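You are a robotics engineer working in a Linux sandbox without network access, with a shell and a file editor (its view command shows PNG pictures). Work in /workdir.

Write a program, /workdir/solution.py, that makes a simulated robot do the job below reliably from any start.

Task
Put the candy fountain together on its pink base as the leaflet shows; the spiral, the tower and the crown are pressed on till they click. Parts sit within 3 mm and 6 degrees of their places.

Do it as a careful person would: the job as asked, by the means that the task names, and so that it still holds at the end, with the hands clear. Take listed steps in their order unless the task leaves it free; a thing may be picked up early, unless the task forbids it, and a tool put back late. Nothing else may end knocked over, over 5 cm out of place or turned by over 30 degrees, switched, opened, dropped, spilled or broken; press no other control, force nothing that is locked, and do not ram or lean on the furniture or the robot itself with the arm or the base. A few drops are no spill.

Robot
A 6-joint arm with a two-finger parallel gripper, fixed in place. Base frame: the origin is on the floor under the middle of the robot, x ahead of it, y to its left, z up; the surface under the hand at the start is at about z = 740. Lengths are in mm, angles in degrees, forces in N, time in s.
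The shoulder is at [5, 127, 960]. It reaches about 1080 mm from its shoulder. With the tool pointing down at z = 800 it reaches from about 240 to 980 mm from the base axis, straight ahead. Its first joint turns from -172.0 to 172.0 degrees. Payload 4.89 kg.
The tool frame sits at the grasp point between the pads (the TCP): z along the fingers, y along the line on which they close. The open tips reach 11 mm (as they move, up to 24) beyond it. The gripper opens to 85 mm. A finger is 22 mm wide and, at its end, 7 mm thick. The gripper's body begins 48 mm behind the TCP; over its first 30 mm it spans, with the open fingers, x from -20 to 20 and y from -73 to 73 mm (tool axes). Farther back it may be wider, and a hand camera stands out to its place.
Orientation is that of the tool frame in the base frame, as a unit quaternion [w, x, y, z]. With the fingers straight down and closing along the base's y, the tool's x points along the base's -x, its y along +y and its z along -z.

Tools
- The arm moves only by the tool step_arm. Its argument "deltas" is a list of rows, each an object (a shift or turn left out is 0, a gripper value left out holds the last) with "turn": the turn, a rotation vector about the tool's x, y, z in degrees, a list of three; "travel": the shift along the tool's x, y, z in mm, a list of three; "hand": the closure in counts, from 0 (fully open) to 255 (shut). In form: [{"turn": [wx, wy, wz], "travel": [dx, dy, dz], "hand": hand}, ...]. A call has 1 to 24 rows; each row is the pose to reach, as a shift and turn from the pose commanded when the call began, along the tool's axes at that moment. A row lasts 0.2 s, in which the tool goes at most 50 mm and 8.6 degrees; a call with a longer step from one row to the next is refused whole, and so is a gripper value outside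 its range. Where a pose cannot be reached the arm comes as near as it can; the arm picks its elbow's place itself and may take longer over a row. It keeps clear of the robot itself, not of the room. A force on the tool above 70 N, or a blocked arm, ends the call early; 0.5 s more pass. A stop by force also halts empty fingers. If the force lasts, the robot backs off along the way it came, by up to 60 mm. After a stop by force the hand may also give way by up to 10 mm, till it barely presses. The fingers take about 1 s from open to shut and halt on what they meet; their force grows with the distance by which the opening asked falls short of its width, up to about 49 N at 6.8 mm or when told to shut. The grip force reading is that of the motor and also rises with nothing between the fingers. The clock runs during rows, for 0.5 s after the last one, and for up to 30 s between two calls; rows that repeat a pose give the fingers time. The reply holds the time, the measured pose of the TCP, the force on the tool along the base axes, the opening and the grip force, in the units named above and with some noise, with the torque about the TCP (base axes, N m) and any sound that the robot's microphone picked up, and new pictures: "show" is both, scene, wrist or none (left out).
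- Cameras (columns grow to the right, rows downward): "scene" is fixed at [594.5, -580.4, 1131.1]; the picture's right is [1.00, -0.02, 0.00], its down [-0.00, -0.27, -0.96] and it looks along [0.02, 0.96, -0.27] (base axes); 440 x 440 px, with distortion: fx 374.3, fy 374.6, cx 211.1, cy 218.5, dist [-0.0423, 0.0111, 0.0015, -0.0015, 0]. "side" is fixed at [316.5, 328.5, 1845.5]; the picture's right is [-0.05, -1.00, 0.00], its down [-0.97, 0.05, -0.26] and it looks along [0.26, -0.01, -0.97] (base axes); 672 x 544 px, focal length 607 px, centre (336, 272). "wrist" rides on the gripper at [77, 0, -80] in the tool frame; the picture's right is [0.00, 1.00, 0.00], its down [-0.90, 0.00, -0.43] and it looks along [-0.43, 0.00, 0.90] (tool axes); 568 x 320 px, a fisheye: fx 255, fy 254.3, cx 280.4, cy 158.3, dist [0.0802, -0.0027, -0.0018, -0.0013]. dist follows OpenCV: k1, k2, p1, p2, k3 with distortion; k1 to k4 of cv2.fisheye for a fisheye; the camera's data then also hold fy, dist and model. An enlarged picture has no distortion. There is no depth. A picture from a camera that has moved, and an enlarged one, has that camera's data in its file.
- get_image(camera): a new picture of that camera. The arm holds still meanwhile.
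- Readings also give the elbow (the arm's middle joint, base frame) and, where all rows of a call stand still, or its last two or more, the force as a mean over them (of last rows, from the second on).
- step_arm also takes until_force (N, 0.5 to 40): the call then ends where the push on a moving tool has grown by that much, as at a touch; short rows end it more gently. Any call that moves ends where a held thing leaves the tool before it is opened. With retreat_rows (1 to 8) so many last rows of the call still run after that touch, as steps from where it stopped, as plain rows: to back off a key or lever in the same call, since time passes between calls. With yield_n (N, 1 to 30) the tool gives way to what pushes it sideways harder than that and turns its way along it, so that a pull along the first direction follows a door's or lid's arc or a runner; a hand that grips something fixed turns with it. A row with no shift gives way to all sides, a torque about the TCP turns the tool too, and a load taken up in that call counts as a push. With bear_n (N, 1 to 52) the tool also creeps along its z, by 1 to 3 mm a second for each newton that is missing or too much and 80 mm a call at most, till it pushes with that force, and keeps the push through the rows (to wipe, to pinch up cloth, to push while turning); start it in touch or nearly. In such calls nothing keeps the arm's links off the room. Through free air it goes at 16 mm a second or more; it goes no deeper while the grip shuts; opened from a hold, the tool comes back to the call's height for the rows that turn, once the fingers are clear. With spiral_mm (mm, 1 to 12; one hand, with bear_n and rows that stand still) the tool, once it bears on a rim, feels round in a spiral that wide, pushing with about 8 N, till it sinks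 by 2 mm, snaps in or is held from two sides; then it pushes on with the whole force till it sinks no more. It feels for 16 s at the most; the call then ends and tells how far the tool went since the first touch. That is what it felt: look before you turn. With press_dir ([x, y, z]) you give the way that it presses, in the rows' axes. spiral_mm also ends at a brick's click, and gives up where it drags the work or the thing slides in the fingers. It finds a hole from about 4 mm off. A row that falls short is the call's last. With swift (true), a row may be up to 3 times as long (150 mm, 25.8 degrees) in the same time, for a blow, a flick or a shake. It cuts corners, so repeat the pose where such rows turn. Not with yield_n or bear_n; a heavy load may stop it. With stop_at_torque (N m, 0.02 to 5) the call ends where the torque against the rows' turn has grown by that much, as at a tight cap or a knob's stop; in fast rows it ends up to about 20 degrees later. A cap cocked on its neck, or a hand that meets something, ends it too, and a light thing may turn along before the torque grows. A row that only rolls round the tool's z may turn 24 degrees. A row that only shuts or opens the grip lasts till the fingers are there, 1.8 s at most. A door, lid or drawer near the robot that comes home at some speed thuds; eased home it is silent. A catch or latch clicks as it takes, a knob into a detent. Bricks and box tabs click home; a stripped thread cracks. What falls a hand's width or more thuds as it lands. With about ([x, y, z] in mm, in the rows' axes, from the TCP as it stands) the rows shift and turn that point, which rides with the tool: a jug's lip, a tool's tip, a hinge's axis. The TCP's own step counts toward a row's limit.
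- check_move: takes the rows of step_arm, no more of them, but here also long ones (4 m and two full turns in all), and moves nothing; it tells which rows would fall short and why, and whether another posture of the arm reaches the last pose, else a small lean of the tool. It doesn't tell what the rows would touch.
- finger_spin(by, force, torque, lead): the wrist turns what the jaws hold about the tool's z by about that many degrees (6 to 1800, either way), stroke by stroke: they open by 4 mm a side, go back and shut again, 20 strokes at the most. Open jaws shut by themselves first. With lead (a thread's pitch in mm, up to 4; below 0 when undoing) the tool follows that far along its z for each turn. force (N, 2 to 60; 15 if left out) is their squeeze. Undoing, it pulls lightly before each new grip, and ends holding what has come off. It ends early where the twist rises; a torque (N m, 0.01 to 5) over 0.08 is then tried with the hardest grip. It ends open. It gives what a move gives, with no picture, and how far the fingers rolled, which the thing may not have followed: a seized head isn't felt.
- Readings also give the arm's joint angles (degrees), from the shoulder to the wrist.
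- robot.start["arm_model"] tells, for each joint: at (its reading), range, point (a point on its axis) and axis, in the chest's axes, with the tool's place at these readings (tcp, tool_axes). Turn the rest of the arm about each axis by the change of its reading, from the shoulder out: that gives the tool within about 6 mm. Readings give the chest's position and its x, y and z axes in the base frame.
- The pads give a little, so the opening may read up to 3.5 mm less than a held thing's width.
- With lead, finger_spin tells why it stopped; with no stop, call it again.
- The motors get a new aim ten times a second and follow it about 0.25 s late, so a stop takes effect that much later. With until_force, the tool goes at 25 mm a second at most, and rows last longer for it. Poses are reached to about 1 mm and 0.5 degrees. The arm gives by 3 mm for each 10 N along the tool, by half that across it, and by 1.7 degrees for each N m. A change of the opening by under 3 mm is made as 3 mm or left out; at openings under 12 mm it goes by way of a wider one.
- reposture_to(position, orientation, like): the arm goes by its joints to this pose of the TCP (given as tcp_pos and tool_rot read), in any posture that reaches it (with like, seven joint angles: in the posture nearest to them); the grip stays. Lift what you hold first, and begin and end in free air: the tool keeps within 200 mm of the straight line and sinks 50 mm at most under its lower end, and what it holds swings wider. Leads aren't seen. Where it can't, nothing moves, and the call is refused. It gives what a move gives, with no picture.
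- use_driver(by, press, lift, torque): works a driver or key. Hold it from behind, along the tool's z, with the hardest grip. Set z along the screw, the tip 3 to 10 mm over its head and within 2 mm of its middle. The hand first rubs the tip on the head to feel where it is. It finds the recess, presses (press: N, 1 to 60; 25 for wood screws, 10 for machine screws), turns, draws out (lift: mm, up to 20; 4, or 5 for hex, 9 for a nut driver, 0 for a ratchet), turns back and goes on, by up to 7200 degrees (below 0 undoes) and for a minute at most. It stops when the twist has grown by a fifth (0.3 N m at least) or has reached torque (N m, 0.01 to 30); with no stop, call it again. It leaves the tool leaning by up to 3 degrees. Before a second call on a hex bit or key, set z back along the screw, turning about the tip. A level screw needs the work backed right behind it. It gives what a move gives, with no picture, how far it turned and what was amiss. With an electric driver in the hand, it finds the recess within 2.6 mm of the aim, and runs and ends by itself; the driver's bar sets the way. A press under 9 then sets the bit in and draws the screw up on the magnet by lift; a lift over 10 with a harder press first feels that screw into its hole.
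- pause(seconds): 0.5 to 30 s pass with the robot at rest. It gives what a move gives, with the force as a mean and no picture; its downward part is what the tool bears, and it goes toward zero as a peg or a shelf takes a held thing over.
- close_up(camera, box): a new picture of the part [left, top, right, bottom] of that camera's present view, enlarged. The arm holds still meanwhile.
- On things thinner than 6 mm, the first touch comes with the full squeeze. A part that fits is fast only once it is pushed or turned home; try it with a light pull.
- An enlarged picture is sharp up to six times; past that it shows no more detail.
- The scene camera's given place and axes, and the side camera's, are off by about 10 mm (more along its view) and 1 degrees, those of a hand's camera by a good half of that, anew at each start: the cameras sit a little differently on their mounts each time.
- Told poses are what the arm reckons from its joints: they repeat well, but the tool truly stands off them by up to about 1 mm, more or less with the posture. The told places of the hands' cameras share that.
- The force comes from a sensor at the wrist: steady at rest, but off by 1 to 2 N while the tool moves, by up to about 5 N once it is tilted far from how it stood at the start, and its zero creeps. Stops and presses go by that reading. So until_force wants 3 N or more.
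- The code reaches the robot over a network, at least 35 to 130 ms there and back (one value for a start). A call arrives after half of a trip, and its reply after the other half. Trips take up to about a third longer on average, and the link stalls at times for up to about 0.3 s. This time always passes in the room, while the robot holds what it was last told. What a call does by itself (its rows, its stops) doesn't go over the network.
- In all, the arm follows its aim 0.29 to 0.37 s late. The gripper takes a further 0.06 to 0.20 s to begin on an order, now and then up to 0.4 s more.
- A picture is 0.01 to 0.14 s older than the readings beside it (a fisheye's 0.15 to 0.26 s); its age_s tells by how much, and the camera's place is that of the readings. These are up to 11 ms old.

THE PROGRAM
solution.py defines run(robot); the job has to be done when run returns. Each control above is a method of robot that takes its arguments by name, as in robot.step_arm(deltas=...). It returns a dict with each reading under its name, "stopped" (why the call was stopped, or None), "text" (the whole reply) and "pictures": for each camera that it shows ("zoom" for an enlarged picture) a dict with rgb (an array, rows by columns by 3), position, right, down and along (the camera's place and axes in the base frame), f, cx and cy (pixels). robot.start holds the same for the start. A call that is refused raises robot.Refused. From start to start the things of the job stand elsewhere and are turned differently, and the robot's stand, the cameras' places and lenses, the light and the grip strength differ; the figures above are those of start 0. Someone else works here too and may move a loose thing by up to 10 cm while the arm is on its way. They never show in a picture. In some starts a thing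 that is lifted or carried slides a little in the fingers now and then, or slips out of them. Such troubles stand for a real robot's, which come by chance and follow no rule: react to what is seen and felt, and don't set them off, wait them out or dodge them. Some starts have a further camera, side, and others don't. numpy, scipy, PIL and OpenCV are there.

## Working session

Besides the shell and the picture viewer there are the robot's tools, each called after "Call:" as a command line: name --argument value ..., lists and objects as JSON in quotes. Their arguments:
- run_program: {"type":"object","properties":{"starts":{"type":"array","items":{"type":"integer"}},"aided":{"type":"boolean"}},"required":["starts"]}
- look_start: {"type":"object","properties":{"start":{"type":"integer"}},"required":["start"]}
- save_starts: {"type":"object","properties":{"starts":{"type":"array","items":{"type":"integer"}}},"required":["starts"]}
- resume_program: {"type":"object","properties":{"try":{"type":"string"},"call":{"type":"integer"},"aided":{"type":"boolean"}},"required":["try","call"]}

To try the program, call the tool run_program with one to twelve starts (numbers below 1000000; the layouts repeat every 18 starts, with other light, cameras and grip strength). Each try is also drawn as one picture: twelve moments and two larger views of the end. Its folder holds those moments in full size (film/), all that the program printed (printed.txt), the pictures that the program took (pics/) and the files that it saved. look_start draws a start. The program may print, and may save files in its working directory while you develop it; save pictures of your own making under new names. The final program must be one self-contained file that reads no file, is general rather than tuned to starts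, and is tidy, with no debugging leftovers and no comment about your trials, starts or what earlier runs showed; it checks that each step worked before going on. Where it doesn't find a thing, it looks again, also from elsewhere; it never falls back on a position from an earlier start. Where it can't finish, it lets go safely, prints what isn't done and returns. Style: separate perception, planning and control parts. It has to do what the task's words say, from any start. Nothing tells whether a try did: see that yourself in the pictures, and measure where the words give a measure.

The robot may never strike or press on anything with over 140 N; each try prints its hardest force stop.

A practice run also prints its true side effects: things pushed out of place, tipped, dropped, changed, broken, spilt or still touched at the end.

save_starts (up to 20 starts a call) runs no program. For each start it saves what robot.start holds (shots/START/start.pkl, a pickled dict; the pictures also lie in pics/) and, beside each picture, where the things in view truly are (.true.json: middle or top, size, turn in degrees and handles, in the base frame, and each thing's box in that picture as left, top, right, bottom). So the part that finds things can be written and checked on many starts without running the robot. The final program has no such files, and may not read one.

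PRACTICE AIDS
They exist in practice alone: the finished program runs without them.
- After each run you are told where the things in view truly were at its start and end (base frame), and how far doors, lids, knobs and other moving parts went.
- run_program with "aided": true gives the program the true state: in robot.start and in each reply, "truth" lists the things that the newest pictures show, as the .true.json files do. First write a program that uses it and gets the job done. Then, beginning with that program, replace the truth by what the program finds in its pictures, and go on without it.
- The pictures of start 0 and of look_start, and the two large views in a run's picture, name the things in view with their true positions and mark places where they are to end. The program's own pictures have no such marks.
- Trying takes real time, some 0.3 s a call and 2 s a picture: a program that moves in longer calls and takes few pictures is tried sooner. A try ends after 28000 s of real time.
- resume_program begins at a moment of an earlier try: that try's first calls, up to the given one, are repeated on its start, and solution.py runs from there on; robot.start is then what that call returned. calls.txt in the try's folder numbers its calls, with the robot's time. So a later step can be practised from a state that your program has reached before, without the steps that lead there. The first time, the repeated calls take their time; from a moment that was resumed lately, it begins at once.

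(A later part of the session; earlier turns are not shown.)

```bash
cd /workdir && cat src/h_job.py
```

```text
# ======================================================================================
# The job
# ======================================================================================

SHAPES = (BASE, BASIN, LARGE, MEDIUM, SMALL, TOWER, CROWN, SPIRAL, GUIDE, SEAL)     # as they are looked for
CALIBRATION_VIEWS = ((280, 65, 120), (270, 65, 70), (230, 80, 10), (380, 70, 30), (230, 55, 0), (250, 45, -35),
                     (270, 65, -70), (280, 65, -120))       # distance, elevation and yaw
ACTIONS = 14        # the most that is done for one step of the leaflet, with all that is tried again
HOVER = 12.0        # how far over the fountain's top a part is lined up


class Scout:
    """Finds the parts on the table and keeps the room up to date."""

    def __init__(self, worker):
        self.worker, self.arm, self.room = worker, worker.arm, worker.room
        self.palette = self.map = self.places = None
        self.sightings = {}

    def survey(self):
        """Maps the table from where the hand starts, finds the parts and calibrates the camera."""
        start, views = self.arm.tool, []
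        for yaw in (-65, 0, 65):
            self.worker.travel(Frame(start.p, tool_down(azimuth(outward(start.p)) + yaw)))
            views.append(self.arm.wide_view())
        self.palette = Palette(views)
        self.map = TableMap(self.palette)
        for view in views:
            self.map.add(view)
        self.update_blocks()
        self.look_over()
        self.update_blocks()
        self.search(SHAPES, usual_only=True, also=self.update_blocks)
        if BASE not in self.room.parts:
            raise Setback("the fountain's base wasn't found")
        self.calibrate()
        self.update_blocks()
        self.places = self.map.open_places(self.room.parts)

    def update_blocks(self):
        self.room.blocks = self.map.walls() + self.map.clutter(self.room.parts)

    def look_over(self):
        """Adds views from high over the table to the map."""
        cells = self.map.cells[self.map.outline()]
        middle = azimuth(outward(cells[np.linalg.norm(cells - ARM_AXIS, axis=1) < 1000].mean(axis=0)))
        for side in (25, 0, -25):
            self.worker.face(ARM_AXIS * [1, 1, 0] + 760 * heading(middle + side) + self.room.table * UP, 520)
            self.map.add(self.arm.wide_view())

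    def search(self, shapes, usual_only, also=lambda: None):
        """Looks closely at what the map can't account for, till these parts are found."""
        visited = []
        while len(visited) < 25 and (missing := [shape for shape in shapes if shape not in self.room.parts]):
            place = self.map.next_blob(self.room.parts, visited)
            if place is None:
                return
            visited.append(place)
            try:
                self.scan(place, missing, usual_only)
            except Setback:
                continue
            also()

    def scan(self, place, shapes, usual_only):
        """Looks for some parts round a place on the table."""
        place = place * [1, 1, 0] + self.room.table * UP
        self.worker.face(place, 300)
        view = self.arm.view_of(place + 15 * UP, 150)
        self.map.add(view)
        masks = self.palette.masks(view)
        for shape in shapes:
            others = self.room.without(*((PEG,) if shape is SPIRAL else ()))
            fit = spot(view, masks, shape, ways_to_rest(shape, usual_only), place, 110, others)
            if fit:
                closer = self.worker.view_of_part(shape, fit.pose, 15.0)
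                fit = fit_resting(closer, shape, fit.pose, 2.0, 4.0, others)
                if fit.match > FOUND:
                    self.sightings[shape] = closer
                    self.note(shape, fit.pose)

    def note(self, shape, pose):
        """Enters a part that rests on the table in the room."""
        self.room.parts[shape] = pose
        if shape is SPIRAL and pose.tilt < 20 and pose.p[2] > self.room.table + 3:
            self.room.parts[PEG] = Frame(pose.p * [1, 1, 0] + self.room.table * UP, np.eye(3))

    def calibrate(self):
        """Measures the camera's mount and the table's height at the base, then fits all parts anew."""
        base, views = Frame(self.room.parts[BASE].p, np.eye(3)), []
        for outlook in CALIBRATION_VIEWS:
            self.worker.face(base.at(60), *outlook)
            views.append(self.arm.view_of(base.at(60), 85))
        mount, base, misses = calibrate(views, BASE, base)
        if len(misses) < 5 or np.median(misses) > 0.6:
            raise Setback("the views of the base don't agree")
        self.arm.mount, self.room.table, self.room.parts[BASE] = mount, base.p[2], base
        for shape, view in self.sightings.items():
            view.remount(mount)
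            if shape is not BASE:
                guess = self.room.parts[shape]
                fit = fit_resting(view, shape, guess, 20.0, 20.0, {})
                self.note(shape, at_rest(shape, fit.pose, self.room.table))

    def refit(self, shape):
        """Fits a part on the table in a picture from where the hand is.  Tells whether it is still about there."""
        guess = at_rest(shape, self.room.parts[shape], self.room.table)
        view = self.worker.view_of_part(shape, guess)
        fit = fit_resting(view, shape, guess, 6.0, 0.0, self.room.without(shape))
        if fit.match > FOUND:
            self.note(shape, fit.pose)
        return fit.match > FOUND

    def locate(self, shape):
        """Makes sure where a part is on the table: where it was last, round there, or anywhere."""
        if shape in self.room.parts:
            place = self.room.parts[shape].at(shape.height / 2)
            self.worker.face(place, 210 + 1.2 * shape.size)
            if not self.refit(shape):
                del self.room.parts[shape]
                self.scan(place, [shape], usual_only=False)
        if shape not in self.room.parts:
            self.map.forget()
            self.look_over()
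            self.search([shape], usual_only=False)
        if shape not in self.room.parts:
            raise Setback(f"the {shape.name} wasn't found")
        if shape is BASIN and self.room.parts[BASIN].tilt < 20:
            pose = self.room.parts[BASIN]
            self.room.parts[BASIN] = pose.spun(pin_spin(self.arm.view_of(pose.at(10), 45), BASIN, pose))


class Assembly:
    """Works through the leaflet's steps."""

    def __init__(self, robot):
        self.worker = Worker(robot)
        self.arm, self.room, self.scout = self.worker.arm, self.worker.room, Scout(self.worker)
        self.built = [BASE]

    @property
    def top(self):
        """The height of the fountain's highest point."""
        return max(self.room.parts[shape].at(shape.height)[2] for shape in self.built)

    def seat(self, step):
        """The pose of a part once it is home."""
        foot = [*self.room.parts[step.host].p[:2], self.room.parts[BASE].p[2] + step.seat]
        return Frame(np.array(foot), np.eye(3))

    def over_fountain(self, pose):
        return level_distance(pose.p, self.room.parts[BASE].p) < 70

    def refit_fountain(self, reach):
        """Fits the fountain in a picture from where the hand is.  Tells whether it shows as expected."""
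        group = {shape: self.room.parts[shape] for shape in self.built}
        others = self.room.without(*self.built)
        if self.worker.load:
            others[self.worker.load.shape] = self.worker.held
        middle = self.room.parts[BASE].at(0.3 * (self.top - self.room.table) + 55)
        view = self.arm.view_of(middle, 95 + reach)
        group, match, count = fit_group(view, group, others, reach)
        if match > HELD and count > 50:
            self.room.parts.update(group)
        return match > HELD or count <= 50

    def inspect(self, step):
        """Looks at the fountain, and where on it a step's part is.  Tells whether it is there."""
        shape, believed = step.shape, self.room.parts.get(step.shape)
        self.worker.face(self.seat(step).at(shape.height / 2), 200 + shape.size, 55)
        if not (self.refit_fountain(4.0) or self.refit_fountain(110.0)):
            raise Setback("the fountain doesn't show as it should")
        seat = self.seat(step)
        highest = self.top - seat.p[2] + 3
        rise = np.clip(believed.p[2] - seat.p[2], 0, highest) if believed else highest
        view = self.worker.view_of_part(shape, seat.shifted(rise / 2 * UP), 12 + rise / 2)
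        fit = fit_on_axis(view, shape, seat, min(rise + 12, highest), self.room.without(shape))
        if fit.match > HELD:
            self.room.parts[shape] = fit.pose
        return fit.match > HELD

    def take(self, step):
        """Takes a part up.  Tells whether it can go on the fountain as it is held."""
        shape, pose = step.shape, self.room.parts[step.shape]
        carriers = self.built if self.over_fountain(pose) else []
        grasp = plan_grasp(self.room, step, pose, carriers=carriers)
        if not grasp:
            raise Setback(f"the fingers can't get at the {shape.name}")
        tool, hold = grasp.tool, grasp.hold
        self.arm.set_opening(hold.width + 2 * hold.play)
        self.worker.travel(approach_to(tool))
        if not carriers:
            if not self.scout.refit(shape):
                raise Setback(f"the {shape.name} is no longer where it was")
            tool = carried_along(tool, hold, pose, self.room.parts[shape])
        self.worker.grip(shape, hold, tool, self.top + HOVER - pose.p[2] if carriers else LIFT)
        return regrasps_left(step, hold, grasp.pitch) == 0

    def tool_at_seat(self, step):
        """The tool's pose that has the load home, and turned as it is now."""
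        held = self.worker.held
        return Frame(self.seat(step).p, swing(held.axis, UP) @ held.R) @ self.worker.load.grip.inverse

    def bring_over(self, step):
        """Carries the load low to the fountain's side, and from there up over it."""
        arm, worker, seat = self.arm, self.worker, self.seat(step)
        rise = self.top + HOVER - seat.p[2]
        goal = best_turn(self.room, self.tool_at_seat(step), seat.p, rise, arm.tool, arm.opening, self.built)
        goal = goal.shifted(rise * UP)
        if not self.over_fountain(worker.held):
            worker.travel(staging(self.room, arm.tool, goal, arm.opening, worker.load))
        worker.travel(goal)

    def thread(self, step):
        """Lowers the load on the fountain as far as it goes without force."""
        arm = self.arm
        for search in (0, 0, 3, 5):
            self.worker.check_grip()
            if not self.refit_fountain(4.0):
                raise Setback("the fountain isn't where it was")
            goal = self.tool_at_seat(step)
            lowest = goal.shifted(max(-2.5, self.top - PALM + 3 - goal.p[2]) * UP)
            arm.settle(goal.shifted((arm.tool.p[2] - goal.p[2]) * UP))
            arm.feel(lowest, 2.5)
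            if search and arm.tool.p[2] - goal.p[2] > step.let_go:
                unloaded = arm.force[2]
                arm.bear_down(8.0, spiral_mm=search)
                arm.relax(unloaded)
                arm.feel(Frame(np.r_[arm.tool.p[:2], lowest.p[2]], goal.R), 2.5)
            if arm.tool.p[2] - goal.p[2] <= step.let_go:
                return
            arm.go([arm.tool.shifted(8.0 * UP)], 4.0)
        raise Setback(f"the {step.shape.name} doesn't go down on the fountain")

    def put_on(self, step):
        """Puts the load on the fountain, pushes it as far as the grip allows and lets it go."""
        arm = self.arm
        self.bring_over(step)
        unloaded = arm.force[2]
        self.thread(step)
        if step.push:
            straight = angle_between(self.worker.load.grip.axis, -UP) < 10
            arm.bear_down(step.push if straight else TOUCH)
        arm.relax(unloaded)
        self.worker.let_go(step.holds[0].play)
        self.draw_up(approach_to(arm.tool))

    def draw_up(self, back):
        """Draws the hand back to a pose and up over the fountain."""
        top = max(pose.at(shape.height)[2] for shape, pose in self.room.parts.items() if self.over_fountain(pose))
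        self.arm.go([back, back.shifted(max(top + 50 - back.p[2], 0) * UP)], 10.0)

    def press_home(self, step):
        """Presses a part down with the fingertips, harder and harder till it is home."""
        arm, pose, press = self.arm, self.room.parts[step.shape], step.press
        seated = self.seat(step).p[2] + press.height + tip_reach(press.opening)
        tool = Frame(pose.at(press.height) + tip_reach(press.opening) * UP + press.offset * Y, tool_down(0))
        rise = max(self.top - pose.at(press.height)[2], 0) + 20
        tool = best_turn(self.room, tool, pose.at(press.height), rise, arm.tool, press.opening,
                         [*self.built, step.shape])
        arm.set_opening(press.opening)
        self.worker.travel(tool.shifted(rise * UP))
        arm.settle(tool.shifted(rise * UP))
        unloaded, clicks = arm.force[2], arm.clicks
        arm.feel(tool.shifted(-3.0 * UP), 2.0)
        if abs(arm.tool.p[2] - tool.p[2]) > 4.0:
            self.draw_up(arm.tool)
            raise Setback(f"the fingertips didn't meet the {step.shape.name} where it was seen")
        for force in (15, 24, 32, 40, 50, 50):
            arm.bear_down(force)
            if arm.clicks > clicks or (not step.clicks and arm.tool.p[2] < seated + 0.8):
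                break
        arm.relax(unloaded)
        self.room.parts[step.shape] = pose.shifted(min(arm.tool.p[2] - tool.p[2], 0) * UP)
        self.draw_up(arm.tool)

    def do(self, step):
        """Looks where a step's part is and does what is next for it, till it is home.  Tells whether it is."""
        shape, clicks, pressed = step.shape, self.arm.clicks, False
        for _ in range(ACTIONS):
            try:
                if self.worker.load:
                    self.worker.set_down(step, self.scout.places)
                if shape in self.room.parts and self.over_fountain(self.room.parts[shape]) and self.inspect(step):
                    pose = self.room.parts[shape]
                    off = pose.p - self.seat(step).p
                    centred = np.hypot(*off[:2]) < 2.5 and pose.tilt < 5
                    if centred and abs(off[2]) < 2 and (not step.clicks or self.arm.clicks > clicks or pressed):
                        self.room.parts[shape] = Frame(pose.p, swing(pose.axis, UP) @ pose.R)
                        self.built.append(shape)
                        return True
                    if centred and step.press and off[2] < step.let_go + 2:
                        self.press_home(step)
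                        pressed = True
                        continue
                else:
                    self.scout.locate(shape)
                if self.take(step):
                    self.put_on(step)
            except Setback as setback:
                print(f"{shape.name}: {setback}")
                self.recover(step)
        return False

    def recover(self, step):
        """Gets the hand free after a setback, with its load if it still has one."""
        arm, worker = self.arm, self.worker
        if worker.load and arm.dropped:
            pose = worker.held
            worker.let_go(5.0)
            if not self.over_fountain(pose):
                self.room.parts[step.shape] = at_rest(step.shape, pose, self.room.table)
        if level_distance(arm.tool.p, self.room.parts[BASE].p) < 70:
            foot = worker.held.p[2] if worker.load else arm.tool.p[2] - 40
            arm.go([arm.tool.shifted(max(self.top + HOVER - foot, 0) * UP)], 8.0)


def run(robot):
    assembly = Assembly(robot)
    assembly.scout.survey()
    for step in STEPS:
        if not assembly.do(step):
            print("Not done:", step.shape.name)
            return
    print("The fountain is put together.")
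```

```bash
cd /workdir && cat src/c_vision.py src/d_finding.py
```

```text
# ======================================================================================
# Perception: pictures, and fitting a part's edges to them
# ======================================================================================

TABLE_HEIGHT = 740.0    # as told; it is measured more closely at the fountain's base
EDGE_CONTRAST = 0.06    # a step in colour, as a share of the brightness, that counts as half an edge
Fit = namedtuple("Fit", "pose match count")


class View:
    """One picture of the hand camera.  mount is the error of its told pose: a turn (rad) and a shift."""

    def __init__(self, picture, mount, tool, opening):
        self.picture, self.tool, self.opening = picture, tool, opening
        self.rgb = cv2.GaussianBlur(np.asarray(picture["rgb"], np.float32), (0, 0), 0.7)
        self.fields = {}
        self.remount(mount)

    def remount(self, mount):
        told = Rotation.from_matrix(np.column_stack([self.picture[k] for k in ("right", "down", "along")]))
        self.R = (told * Rotation.from_rotvec(mount[:3])).as_matrix()
        self.eye = np.asarray(self.picture["position"], float) + told.apply(mount[3:])

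    def project(self, points):
        return pixels((points - self.eye) @ self.R, self.picture) - 0.5

    def grain(self, point):
        """The width of a pixel at a point."""
        return float(np.linalg.norm(point - self.eye)) / self.picture["f"]

    def frames(self, points):
        """Which points fall in the picture."""
        uv = self.project(points)
        inside = ((uv > 3) & (uv < np.array(self.rgb.shape[1::-1]) - 4)).all(axis=-1)
        return inside & (unit(points - self.eye) @ self.R[:, 2] > 0.5)

    def shows(self, points):
        """Which points fall in the picture and are not behind the robot's own hand."""
        seen = self.frames(points)
        seen[seen] = ~behind_hand(self.tool.local(points[seen]), self.tool.local(self.eye), self.opening)
        return seen

    def read(self, layer, points):
        """A layer of the picture at points in space."""
        uv = self.project(points).astype(np.float32)
        grid = uv.reshape(-1, uv.shape[-2], 2)
        found = [cv2.remap(layer, grid[k:k + 30000], None, cv2.INTER_LINEAR) for k in range(0, len(grid), 30000)]
        return np.concatenate(found).reshape(uv.shape[:-1] + layer.shape[2:])

    def edge_field(self, blur):
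        """The picture's edges as vectors at twice their normals' angles, smeared by so many pixels."""
        blur = max(round(blur * 2) / 2, 0.5)
        if blur not in self.fields:
            level = cv2.GaussianBlur(self.rgb.mean(axis=2), (0, 0), 2.0)[..., None] + 25.0
            smooth = cv2.GaussianBlur(self.rgb, (0, 0), 0.7)
            du, dv = (cv2.Sobel(smooth, cv2.CV_32F, *order) / (3 * level) for order in ((1, 0), (0, 1)))
            uu, vv, uv = (du * du).sum(axis=2), (dv * dv).sum(axis=2), (du * dv).sum(axis=2)
            field = np.dstack([uu - vv, 2 * uv]) / (uu + vv + 4 * EDGE_CONTRAST ** 2)[..., None]
            self.fields[blur] = cv2.GaussianBlur(field, (0, 0), blur)
        return self.fields[blur]


def pixels(rays, lens):
    """Where rays, given in a camera's axes, meet its picture."""
    side, depth = rays[..., :2], rays[..., 2:]
    if lens.get("model") == "fisheye":
        off_axis = np.maximum(np.linalg.norm(side, axis=-1, keepdims=True), 1e-9)
        angle = np.minimum(np.arctan2(off_axis, depth), 1.5)
        flat = side / off_axis * angle * np.polyval([*lens["dist"][3::-1], 1.0], angle ** 2)
    else:
        flat = side / np.maximum(depth, 1.0)
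    return flat * [lens["f"], lens.get("fy", lens["f"])] + [lens["cx"], lens["cy"]]


def behind_hand(points, eye, opening):
    """Which points, in the tool's frame, the fingers and their links hide from the eye."""
    hidden = np.zeros(len(points), bool)
    rays = points - eye
    rays[np.abs(rays) < 1e-9] = 1e-9
    for low, high in finger_boxes(opening):
        first, second = (low - 1.0 - eye) / rays, (high + 1.0 - eye) / rays
        enter, leave = np.minimum(first, second).max(axis=1), np.maximum(first, second).min(axis=1)
        hidden |= (enter < leave) & (enter < 1.0) & (leave > 0.0)
    return hidden


def unhidden(view, points, parts):
    """Which points a view shows, past the hand and the parts (a shape's pose by shape)."""
    seen = view.shows(points)
    for shape, pose in parts.items():
        if seen.any():
            seen[seen] = ~shape.hides(pose.local(points[seen]), pose.local(view.eye))
    return seen


def visible_edges(view, group, others):
    """The edge points of a group of parts that a view can show, with the directions along and across them."""
    found = [(pose, *shape.edges(pose.local(view.eye))) for shape, pose in group.items()]
    points = np.vstack([pose.points(local) for pose, local, _ in found])
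    directions = np.vstack([runs @ pose.R.T for pose, _, runs in found])
    normals = np.cross(directions, unit(points - view.eye))
    keep = unhidden(view, points, {**others, **group}) & (np.linalg.norm(normals, axis=1) > 0.15)
    return points[keep], directions[keep], unit(normals[keep])


def edge_scores(view, points, directions, shifts, step):
    """How well edge points fall on the picture's edges, for each of some shifts that lie a step apart."""
    if len(points) < 12:
        return np.zeros(len(shifts))
    du, dv = unit(view.project(points + 0.1 * directions) - view.project(points)).T
    field = view.read(view.edge_field(0.5 * step / view.grain(points.mean(axis=0))), points + shifts[:, None])
    return (field[..., 0] * (dv * dv - du * du) - field[..., 1] * 2 * du * dv).mean(axis=1)


def edge_offsets(view, points, directions, normals, reach):
    """How far across each expected edge the nearest real one lies, and how sure that is (0 to 1)."""
    grain = view.grain(points.mean(axis=0))
    reach = max(reach, 1.5 * grain)
    step = max(0.8 * grain, reach / 16.0)
    offsets = around(reach + 3 * step, step)
    line = points[:, None] + offsets[:, None] * normals[:, None]
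    tone = sum(view.read(view.rgb, line + side * grain * directions[:, None]) for side in (-1.5, 0, 1.5)) / 3
    slope = np.linalg.norm(tone[:, 3:] + tone[:, 2:-1] - tone[:, 1:-2] - tone[:, :-3], axis=2) / 2
    before, here, after = slope[:, :-2], slope[:, 1:-1], slope[:, 2:]
    between = np.clip((after - before) / np.maximum(2 * here - before - after, 1e-6), -1, 1)
    places = offsets[2:-3] + 0.5 * step * (1 + between)
    contrast = here / (tone[:, 2:-3].mean(axis=2) + 25.0)
    sure = np.where((here >= before) & (here > after), contrast ** 2 / (contrast ** 2 + EDGE_CONTRAST ** 2), 0.0)
    best = (sure * np.exp(-2.0 * (places / reach) ** 2)).argmax(axis=1)
    rows = np.arange(len(points))
    return places[rows, best], sure[rows, best]


def edge_terms(view, group, others, reach):
    """The visible edge points, their normals, the offsets to the real edges and the weights of these."""
    points, directions, normals = visible_edges(view, group, others)
    if not len(points):
        return points, normals, np.zeros(0), np.zeros(0)
    offsets, sure = edge_offsets(view, points, directions, normals, reach)
    scale = 0.5 * max(reach, 1.5 * view.grain(points.mean(axis=0)))
    return points, normals, offsets, sure / (1.0 + (offsets / scale) ** 4)


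def refine(views, group, others, slack, start=2.0, axes=np.eye(3)):
    """Moves a group of parts as one till its edges lie on those in the views.

    slack: how far it is thought to be off along the three axes and round them.
    Gives the moved group, the share of its visible edges that were found, and how many were visible.
    """
    shape, pose = next(iter(group.items()))
    pivot = pose.at(shape.height / 2)
    stiffness = 1.0 / np.r_[slack[:3], np.radians(slack[3:])] ** 2
    total, weights = np.zeros(6), np.zeros(0)
    for reach in np.r_[np.geomspace(start, 0.7, 6), 0.7]:
        terms = zip(*(edge_terms(view, group, others, reach) for view in views))
        points, normals, offsets, weights = map(np.concatenate, terms)
        if len(points) < 12:
            return group, 0.0, len(points)
        rows = np.hstack([normals @ axes, np.cross(points - pivot, normals) @ axes])
        weighted = rows.T * weights / (0.5 * reach) ** 2
        change = np.linalg.solve(weighted @ rows + np.diag(stiffness), weighted @ offsets - stiffness * total)
        rotation, shift = Rotation.from_rotvec(axes @ change[3:]).as_matrix(), axes @ change[:3]
        group = {shape: pose.turned(rotation, pivot).shifted(shift) for shape, pose in group.items()}
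        total, pivot = total + change, pivot + shift
    return group, float(weights.mean()), len(weights)


def best_shift(view, group, others, shifts, step):
    """The shift that lays a group's edges best on a view's, after its score."""
    points, directions, _ = visible_edges(view, group, others)
    thinning = len(points) // 100 + 1
    scores = edge_scores(view, points[::thinning], directions[::thinning], shifts, step)
    return scores.max(), shifts[scores.argmax()]


def sight_shifts(view, point, across, along, step):
    """A grid of shifts that reaches so far across and along the line of sight to a point."""
    return lattice(around(across, step), around(across, step), around(along, 4 * step)) @ swing(UP, point - view.eye).T


def best_fit(view, shape, guesses, shifts, step, others, slack, axes=np.eye(3)):
    """The pose that fits a view best among some guesses, each shifted in all the given ways."""
    ranked = [(*best_shift(view, {shape: guess}, others, shifts, step), guess) for guess in guesses]
    fits = []
    for _, shift, guess in sorted(ranked, key=lambda entry: -entry[0])[:3]:
        group, match, count = refine([view], {shape: guess.shifted(shift)}, others, slack, 1.5 * step + 0.5, axes)
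        fits.append(Fit(group[shape], match, count))
    return max(fits, key=lambda fit: fit.match)


def calibrate(views, shape, pose):
    """Finds the camera's mount, and the place of an upright part, from views of it from several sides."""
    mount, first = np.zeros(6), pose.p
    doubt = np.r_[np.radians([1.0] * 3), [8.0] * 3, 20.0, 20.0, 1.5]
    for search in (16.0, 3.0, 2.0):
        normal = np.diag(doubt ** -2.0)
        pull = -np.r_[mount, pose.p - [*first[:2], TABLE_HEIGHT]] / doubt ** 2
        misses = []
        for view in views:
            shifts = sight_shifts(view, pose.p, search, search, 1.0)
            fit = best_fit(view, shape, [pose], shifts, 1.0, {}, np.array([5, 5, 5, 1.0, 1.0, 0.01]))
            if fit.match > 0.55:
                points, normals, offsets, weights = edge_terms(view, {shape: fit.pose}, {}, 0.7)
                offsets = offsets + ((points - pose.points(fit.pose.local(points))) * normals).sum(axis=1)
                rows = np.hstack([-np.cross(points - view.eye, normals) @ view.R, -normals @ view.R, normals])
                weighted = rows.T * weights * 60.0 / weights.sum()
                normal, pull = normal + weighted @ rows, pull + weighted @ offsets
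                misses.append(np.sqrt(np.average(offsets ** 2, weights=weights)))
        change = np.linalg.solve(normal, pull)
        mount, pose = mount + change[:6], pose.shifted(change[6:])
        for view in views:
            view.remount(mount)
    return mount, pose, misses


def pin_spin(view, bowl, pose):
    """The turn of a bowl that puts its pins where a view shows them."""
    angles = np.arange(0, 360, 2)
    points = pose.points(bowl.PIN_CIRCLE * heading(angles)[:, None] + np.arange(6, 17, 2)[:, None] * UP)
    grey = view.rgb.mean(axis=2)
    blur = 1.0 / view.grain(pose.p)
    detail = np.abs(cv2.GaussianBlur(grey, (0, 0), 0.6 * blur) - cv2.GaussianBlur(grey, (0, 0), 2.0 * blur))
    shown = view.shows(points.reshape(-1, 3)).reshape(points.shape[:2])
    strength = (np.sqrt(view.read(detail, points)) * shown).sum(axis=1).reshape(3, -1).sum(axis=0)
    strength /= np.maximum(shown.sum(axis=1).reshape(3, -1).sum(axis=0), 1)
    return float(angles[ndimage.gaussian_filter1d(strength, 2.0, mode="wrap").argmax()])


# ======================================================================================
# Perception: the table and what stands on it
# ======================================================================================

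FOUND = 0.58    # the share of a part's edges that must show for it to count as found
HELD = 0.42     # the same for a part that is known to be close to where it is looked for
SAFETY = 8.0    # how much obstacles are grown for the map's errors


def tints(rgb):
    """Colour apart from brightness: the logarithms of red and of blue over green."""
    levels = np.log(rgb + 8.0)
    return levels[..., [0, 2]] - levels[..., 1:2]


class Palette:
    """Tells the colours of the things from that of the wooden table, in the light that there is."""

    def __init__(self, views):
        rgb = np.vstack([view.rgb[::3, ::3].reshape(-1, 3) for view in views])
        rgb = rgb[(rgb.min(axis=1) > 25) & (rgb.max(axis=1) < 245)]
        tint = tints(rgb)
        warmth = tint @ [1.0, -1.0]
        warm = warmth > np.percentile(warmth, [10, 92]).mean()
        self.wood, self.grey = np.median(tint[warm], axis=0), np.median(tint[~warm], axis=0)
        self.level = float(np.median(rgb[warm]))

    def masks(self, view):
        """For each colour, where a view has it."""
        tint, span = tints(view.rgb) - self.wood, self.grey - self.wood
        greyness = tint @ span / (span @ span)
        redness = tint @ [span[1], -span[0]] / (span @ span)
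        wood = (greyness < 0.5) & (redness < 0.35)
        brightness = view.rgb.mean(axis=2)
        level = np.median(brightness[wood]) if wood.mean() > 0.1 else self.level
        return {"wood": wood, "red": (redness > 0.5) & (greyness < 0), "pale": ~wood & (brightness > 0.7 * level),
                "metal": ~wood & (brightness > 0.5 * level), "black": (greyness > 0.3) & (brightness < level)}


class Block(namedtuple("Block", "normals offsets")):
    """A convex obstacle: what lies behind all of its faces."""

    def distance(self, points):
        return (points @ self.normals.T - self.offsets).max(axis=1)


def sides_of(cells, tolerance):
    """The sides of the convex outline of some points: their middles, outward normals and lengths."""
    hull = cv2.convexHull(cells[:, :2].astype(np.float32))
    rough = cv2.approxPolyDP(hull, tolerance, True)
    corners = (rough if len(rough) > 2 else cv2.boxPoints(cv2.minAreaRect(hull))).reshape(-1, 2).astype(float)
    corners = np.column_stack([corners, np.full(len(corners), cells[0, 2])])
    runs = np.roll(corners, -1, axis=0) - corners
    middles, normals = corners + runs / 2, unit(np.cross(runs, UP))
    normals *= np.sign(((middles - corners.mean(axis=0)) * normals).sum(axis=1, keepdims=True))
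    return middles, normals, np.linalg.norm(runs, axis=1)


class TableMap:
    """A grid on the table's plane that notes where the bare wood was seen."""
    CELL, EXTENT = 5.0, 1400.0

    def __init__(self, palette):
        self.palette = palette
        steps = around(self.EXTENT, self.CELL)
        self.cells = (lattice(steps, steps, [TABLE_HEIGHT]) + ARM_AXIS * [1, 1, 0]).reshape(len(steps), -1, 3)
        self.blur = np.full(self.cells.shape[:2], np.inf)       # of the sharpest view of each cell
        self.eyes = np.zeros(self.cells.shape)                  # where that view was taken from
        self.covered = np.zeros(self.blur.shape, bool)          # that view showed something else than wood
        self.bare = np.zeros(self.blur.shape, bool)             # some view showed wood

    def forget(self):
        """Lets new views count over all earlier ones."""
        self.blur[np.isfinite(self.blur)] = 12.0
        self.covered[:] = False

    def add(self, view):
        rays = self.cells - view.eye
        blur = (rays ** 2).sum(axis=2) / np.abs(rays[..., 2]) / view.picture["f"]
        seen = blur < 12.0
        seen[seen] = view.shows(self.cells[seen])
        if not seen.any():
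            return
        wood = np.zeros(seen.shape, bool)
        layer = self.palette.masks(view)["wood"].astype(np.float32)
        wood[seen] = view.read(layer, self.cells[seen][:, None])[:, 0] > 0.5
        sharper = seen & (blur < self.blur)
        self.blur[sharper], self.eyes[sharper], self.covered[sharper] = blur[sharper], view.eye, ~wood[sharper]
        self.bare |= wood

    def outline(self):
        """The cells of the table's top, with all that stands on it."""
        labels, _ = ndimage.label(ndimage.binary_opening(self.bare, iterations=3))
        wood = labels == np.bincount(labels[labels > 0]).argmax()
        top = np.zeros(wood.shape, np.uint8)
        cv2.fillConvexPoly(top, cv2.convexHull(cv2.findNonZero(wood.astype(np.uint8))), 1)
        return top > 0

    def patches(self, mask, smallest):
        """The cells of each connected patch of a mask that has at least this area."""
        labels, count = ndimage.label(mask)
        areas = np.bincount(labels.ravel()) * self.CELL ** 2
        return [self.cells[labels == k] for k in range(1, count + 1) if areas[k] >= smallest]

    def walls(self):
        """A wall is taken to stand at each long side of the table that faces away from the robot."""
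        seen = self.cells[np.isfinite(self.blur)]
        return [Block(-normal[None], np.array([SAFETY - normal @ middle]))
                for middle, normal, length in zip(*sides_of(self.cells[self.outline()], 25.0))
                if length > 300 and normal @ (middle - ARM_AXIS) > 100
                and np.linalg.norm(seen - middle - 60 * normal, axis=1).min() < 30]

    def apart_from(self, parts, margin):
        """The cells within the table's outline that are not under or close by these parts."""
        free = ndimage.binary_erosion(self.outline(), iterations=3)
        for shape, pose in parts.items():
            near = free & (np.linalg.norm(self.cells - pose.at(shape.height / 2), axis=2) < 2 * shape.size + margin)
            shadow = cv2.convexHull(pose.points(shape.bulk)[:, :2].astype(np.float32))
            free[near] = [cv2.pointPolygonTest(shadow, cell[:2].tolist(), True) < -margin for cell in self.cells[near]]
        return free

    def clutter(self, parts):
        """Blocks for what else stands on the table.  The largest is the leaflet, which is tall and leans back."""
        hidden = self.apart_from(parts, 12.0) & ~self.bare & np.isfinite(self.blur)
        patches = self.patches(ndimage.binary_opening(hidden, iterations=3), 3000)
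        blocks = []
        for cells in patches:
            middles, normals, lengths = sides_of(cells, 12.0)
            height = 0.4 * self.CELL * np.sqrt(len(cells))
            if len(cells) == max(map(len, patches)) and len(cells) * self.CELL ** 2 > 35000:
                front = np.argmax(lengths * -(normals @ outward(cells.mean(axis=0))))
                height, normals[front] = 275.0, unit(normals[front] + 0.48 * UP)
            offsets = np.r_[(normals * middles).sum(axis=1) + SAFETY, TABLE_HEIGHT + height]
            blocks.append(Block(np.vstack([normals, UP]), offsets))
        return blocks

    def next_blob(self, parts, visited):
        """The place on the table, not yet looked at closely, where a missing part most likely stands."""
        open_cells = self.apart_from(parts, 15.0) & self.covered
        open_cells &= np.linalg.norm((self.cells - ARM_AXIS)[..., :2], axis=2) < 1150
        behind = np.zeros(open_cells.shape, bool)
        for shape, pose in parts.items():
            behind[open_cells] |= shape.hides(pose.local(self.cells[open_cells]), pose.local(self.eyes[open_cells]))
        open_cells &= ~ndimage.binary_dilation(behind, iterations=3)
        places = []
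        for cells in self.patches(open_cells, 100):
            large = np.ptp(cells, axis=0).max() > 220
            for place in visited:
                cells = cells[np.linalg.norm(cells - place, axis=1) > 65]
            if len(cells) * self.CELL ** 2 >= 100:
                nearest = cells[np.linalg.norm(cells - ARM_AXIS, axis=1).argmin()]
                place = cells[np.linalg.norm(cells - nearest, axis=1) < (90 if large else 180)].mean(axis=0)
                places.append((level_distance(place, ARM_AXIS) + 300 * large, place))
        return min(places, key=lambda entry: entry[0])[1] if places else None

    def open_places(self, parts):
        """Places on a coarse grid where the table is bare, but for these parts, and its edge is not near."""
        inside = ndimage.binary_erosion(self.outline(), iterations=14)
        unknown = ndimage.binary_dilation(self.apart_from(parts, 12.0) & ~self.bare, iterations=8)
        return self.cells[::6, ::6][(inside & ~unknown)[::6, ::6]]


def colour_share(view, masks, shape, pose, shifts, others):
    """For each shift, the share of a part's visible surface that has the part's colour in a view."""
    points, normals = pose.points(shape.skin[0]), shape.skin[1] @ pose.R.T
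    sight = unit(view.eye - points)
    facing = (normals * sight).sum(axis=1)
    mirrored = 2 * facing * normals[:, 2] - sight[:, 2]
    keep = (facing > 0.3) & (mirrored > (0.2 if shape.colour == "metal" else -1.0))     # metal may mirror the wood
    keep[keep] = unhidden(view, points[keep], {**others, shape: pose})
    if keep.sum() < 3:
        return np.zeros(len(shifts))
    points = points[keep][::keep.sum() // 24 + 1]
    return view.read(masks[shape.colour].astype(np.float32), points + shifts[:, None]).mean(axis=1)


def wood_round(view, masks, shape, pose, others):
    """The share of bare wood in the table close round a part."""
    ring = (pose.at(shape.height / 2) + (shape.size + 6) * heading(np.arange(0, 360, 10))) * [1, 1, 0]
    ring += TABLE_HEIGHT * UP
    ring = ring[unhidden(view, ring, {**others, shape: pose})]
    return float(view.read(masks["wood"].astype(np.float32), ring).mean()) if len(ring) > 5 else 0.0


def spot(view, masks, shape, rests, place, reach, others):
    """Looks for a part that rests, in one of some ways, within some reach of a place on the table."""
    step = 2.0 if shape.size > 25 else 1.5
    shifts = lattice(around(reach, step), around(reach, step), [0.0])
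    for other, pose in others.items():
        shifts = shifts[other.distance(pose.local(place + shifts + 5 * UP)) > 0.5 * shape.radius]
    ranked = []
    for rest in rests:
        for yaw in range(0, 360, 12) if 5 < rest.tilt < 175 else [0]:
            guess = Frame(place, turn(UP, yaw)) @ rest
            likely = shifts[colour_share(view, masks, shape, guess, shifts, {}) > 0.6]
            if len(likely):
                ranked.append((*best_shift(view, {shape: guess}, {}, likely, step), guess))
    fits = []
    for _, shift, guess in sorted(ranked, key=lambda entry: -entry[0])[:4]:
        guess = guess.shifted(shift)
        fit = fit_resting(view, shape, guess, 8.0 if shape.height > 100 else 3.0, 12.0, others)
        if (fit.match > FOUND and fit.count > 30 and abs(fit.pose.p[2] - guess.p[2]) < 14
                and colour_share(view, masks, shape, fit.pose, np.zeros((1, 3)), others)[0] > 0.7
                and wood_round(view, masks, shape, fit.pose, others) > 0.35):
            fits.append(fit)
    return max(fits, key=lambda fit: fit.match, default=None)


def fit_resting(view, shape, guess, reach, depth, others):
    """Fits a part that rests about as guessed: within a reach across the line of sight and a depth along it."""
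    middle, lying = guess.at(shape.height / 2), 5 < guess.tilt < 175
    guesses = [guess.spun(spin).turned(turn(UP, yaw), middle)
               for spin in shape.spins for yaw in ((-5, 0, 5) if lying else (0,))]
    slack = np.array([5.0, 5.0, 0.4 * depth + 0.6, 0.7, 0.7, 8.0])
    return best_fit(view, shape, guesses, sight_shifts(view, middle, reach, depth, 1.0), 1.0, others, slack)


def ways_to_rest(shape, usual_only):
    """How a part is looked for on the table: as it is laid out, or in any way in which it can rest."""
    on_peg = [shape.rests[0].shifted(PEG_TOP * UP)] if shape is SPIRAL else []
    usual = on_peg or [shape.rests[1 if shape is TOWER else 0]]
    return usual if usual_only else on_peg + shape.rests


def at_rest(shape, pose, table):
    """The pose in which a part that is about so truly rests on the table."""
    height = pose.at(shape.height / 2)[2] - table
    rest = min(ways_to_rest(shape, False),
               key=lambda rest: abs(rest.tilt - pose.tilt) + 0.5 * abs(rest.at(shape.height / 2)[2] - height))
    rest = Frame(pose.at(shape.height / 2) * [1, 1, 0] + table * UP, turn(UP, azimuth(pose.axis))) @ rest
    return Frame(rest.p, swing(pose.axis, rest.axis) @ pose.R)


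def fit_held(view, shape, grip, others):
    """Fits a part in the fingers, which may have slid between the pads."""
    tool = view.tool
    pose, pads = tool @ grip, tool.at(tip_reach(view.opening) - 4.0)
    kept = best_fit(view, shape, [pose], np.zeros((1, 3)), 0.7, others, np.array([1, 0.5, 1, 0.5, 1, 3.0]), tool.R)
    guesses = [pose.turned(turn(tool.R[:, 1], angle), pads) for angle in around(15.0, 3.0)]
    shifts = lattice(around(5.0, 1.0), [0.0], around(8.0, 1.0)) @ tool.R.T
    slid = best_fit(view, shape, guesses, shifts, 1.0, others, np.array([2, 0.5, 2, 0.5, 3, 3.0]), tool.R)
    return slid if slid.match > kept.match + 0.06 else kept


def fit_group(view, group, others, reach):
    """Fits upright parts that stand on one another and may have been shifted together within a reach."""
    step = 1.0 if reach < 20 else 2.0
    _, shift = best_shift(view, group, others, lattice(around(reach, step), around(reach, step), [0.0]), step)
    group = {shape: pose.shifted(shift) for shape, pose in group.items()}
    return refine([view], group, others, np.array([3, 3, 0.4, 0.01, 0.01, 0.01]), 1.5 * step + 0.5)


def fit_on_axis(view, shape, seat, highest, others):
    """Fits a part that is threaded on the fountain: at its seat, or up to some height over it and maybe cocked."""
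    home = best_fit(view, shape, [seat.spun(spin) for spin in shape.spins], lattice(*[around(1.0, 1.0)] * 3), 1.0,
                    others, np.array([1, 1, 1.5, 1.5, 1.5, 8.0]))
    leans = [np.eye(3)] + [turn(heading(way), lean) for way in range(0, 360, 45) for lean in (5, 10, 16)]
    middle = seat.at(shape.height / 2)
    guesses = [home.pose.turned(lean, middle) for lean in leans]
    shifts = lattice(around(3.0, 1.5), around(3.0, 1.5), np.arange(0.0, highest, 1.5))
    raised = best_fit(view, shape, guesses, shifts, 1.5, others, np.array([2, 2, 2, 4, 4, 8.0]))
    return raised if raised.match > home.match + 0.06 else home
```

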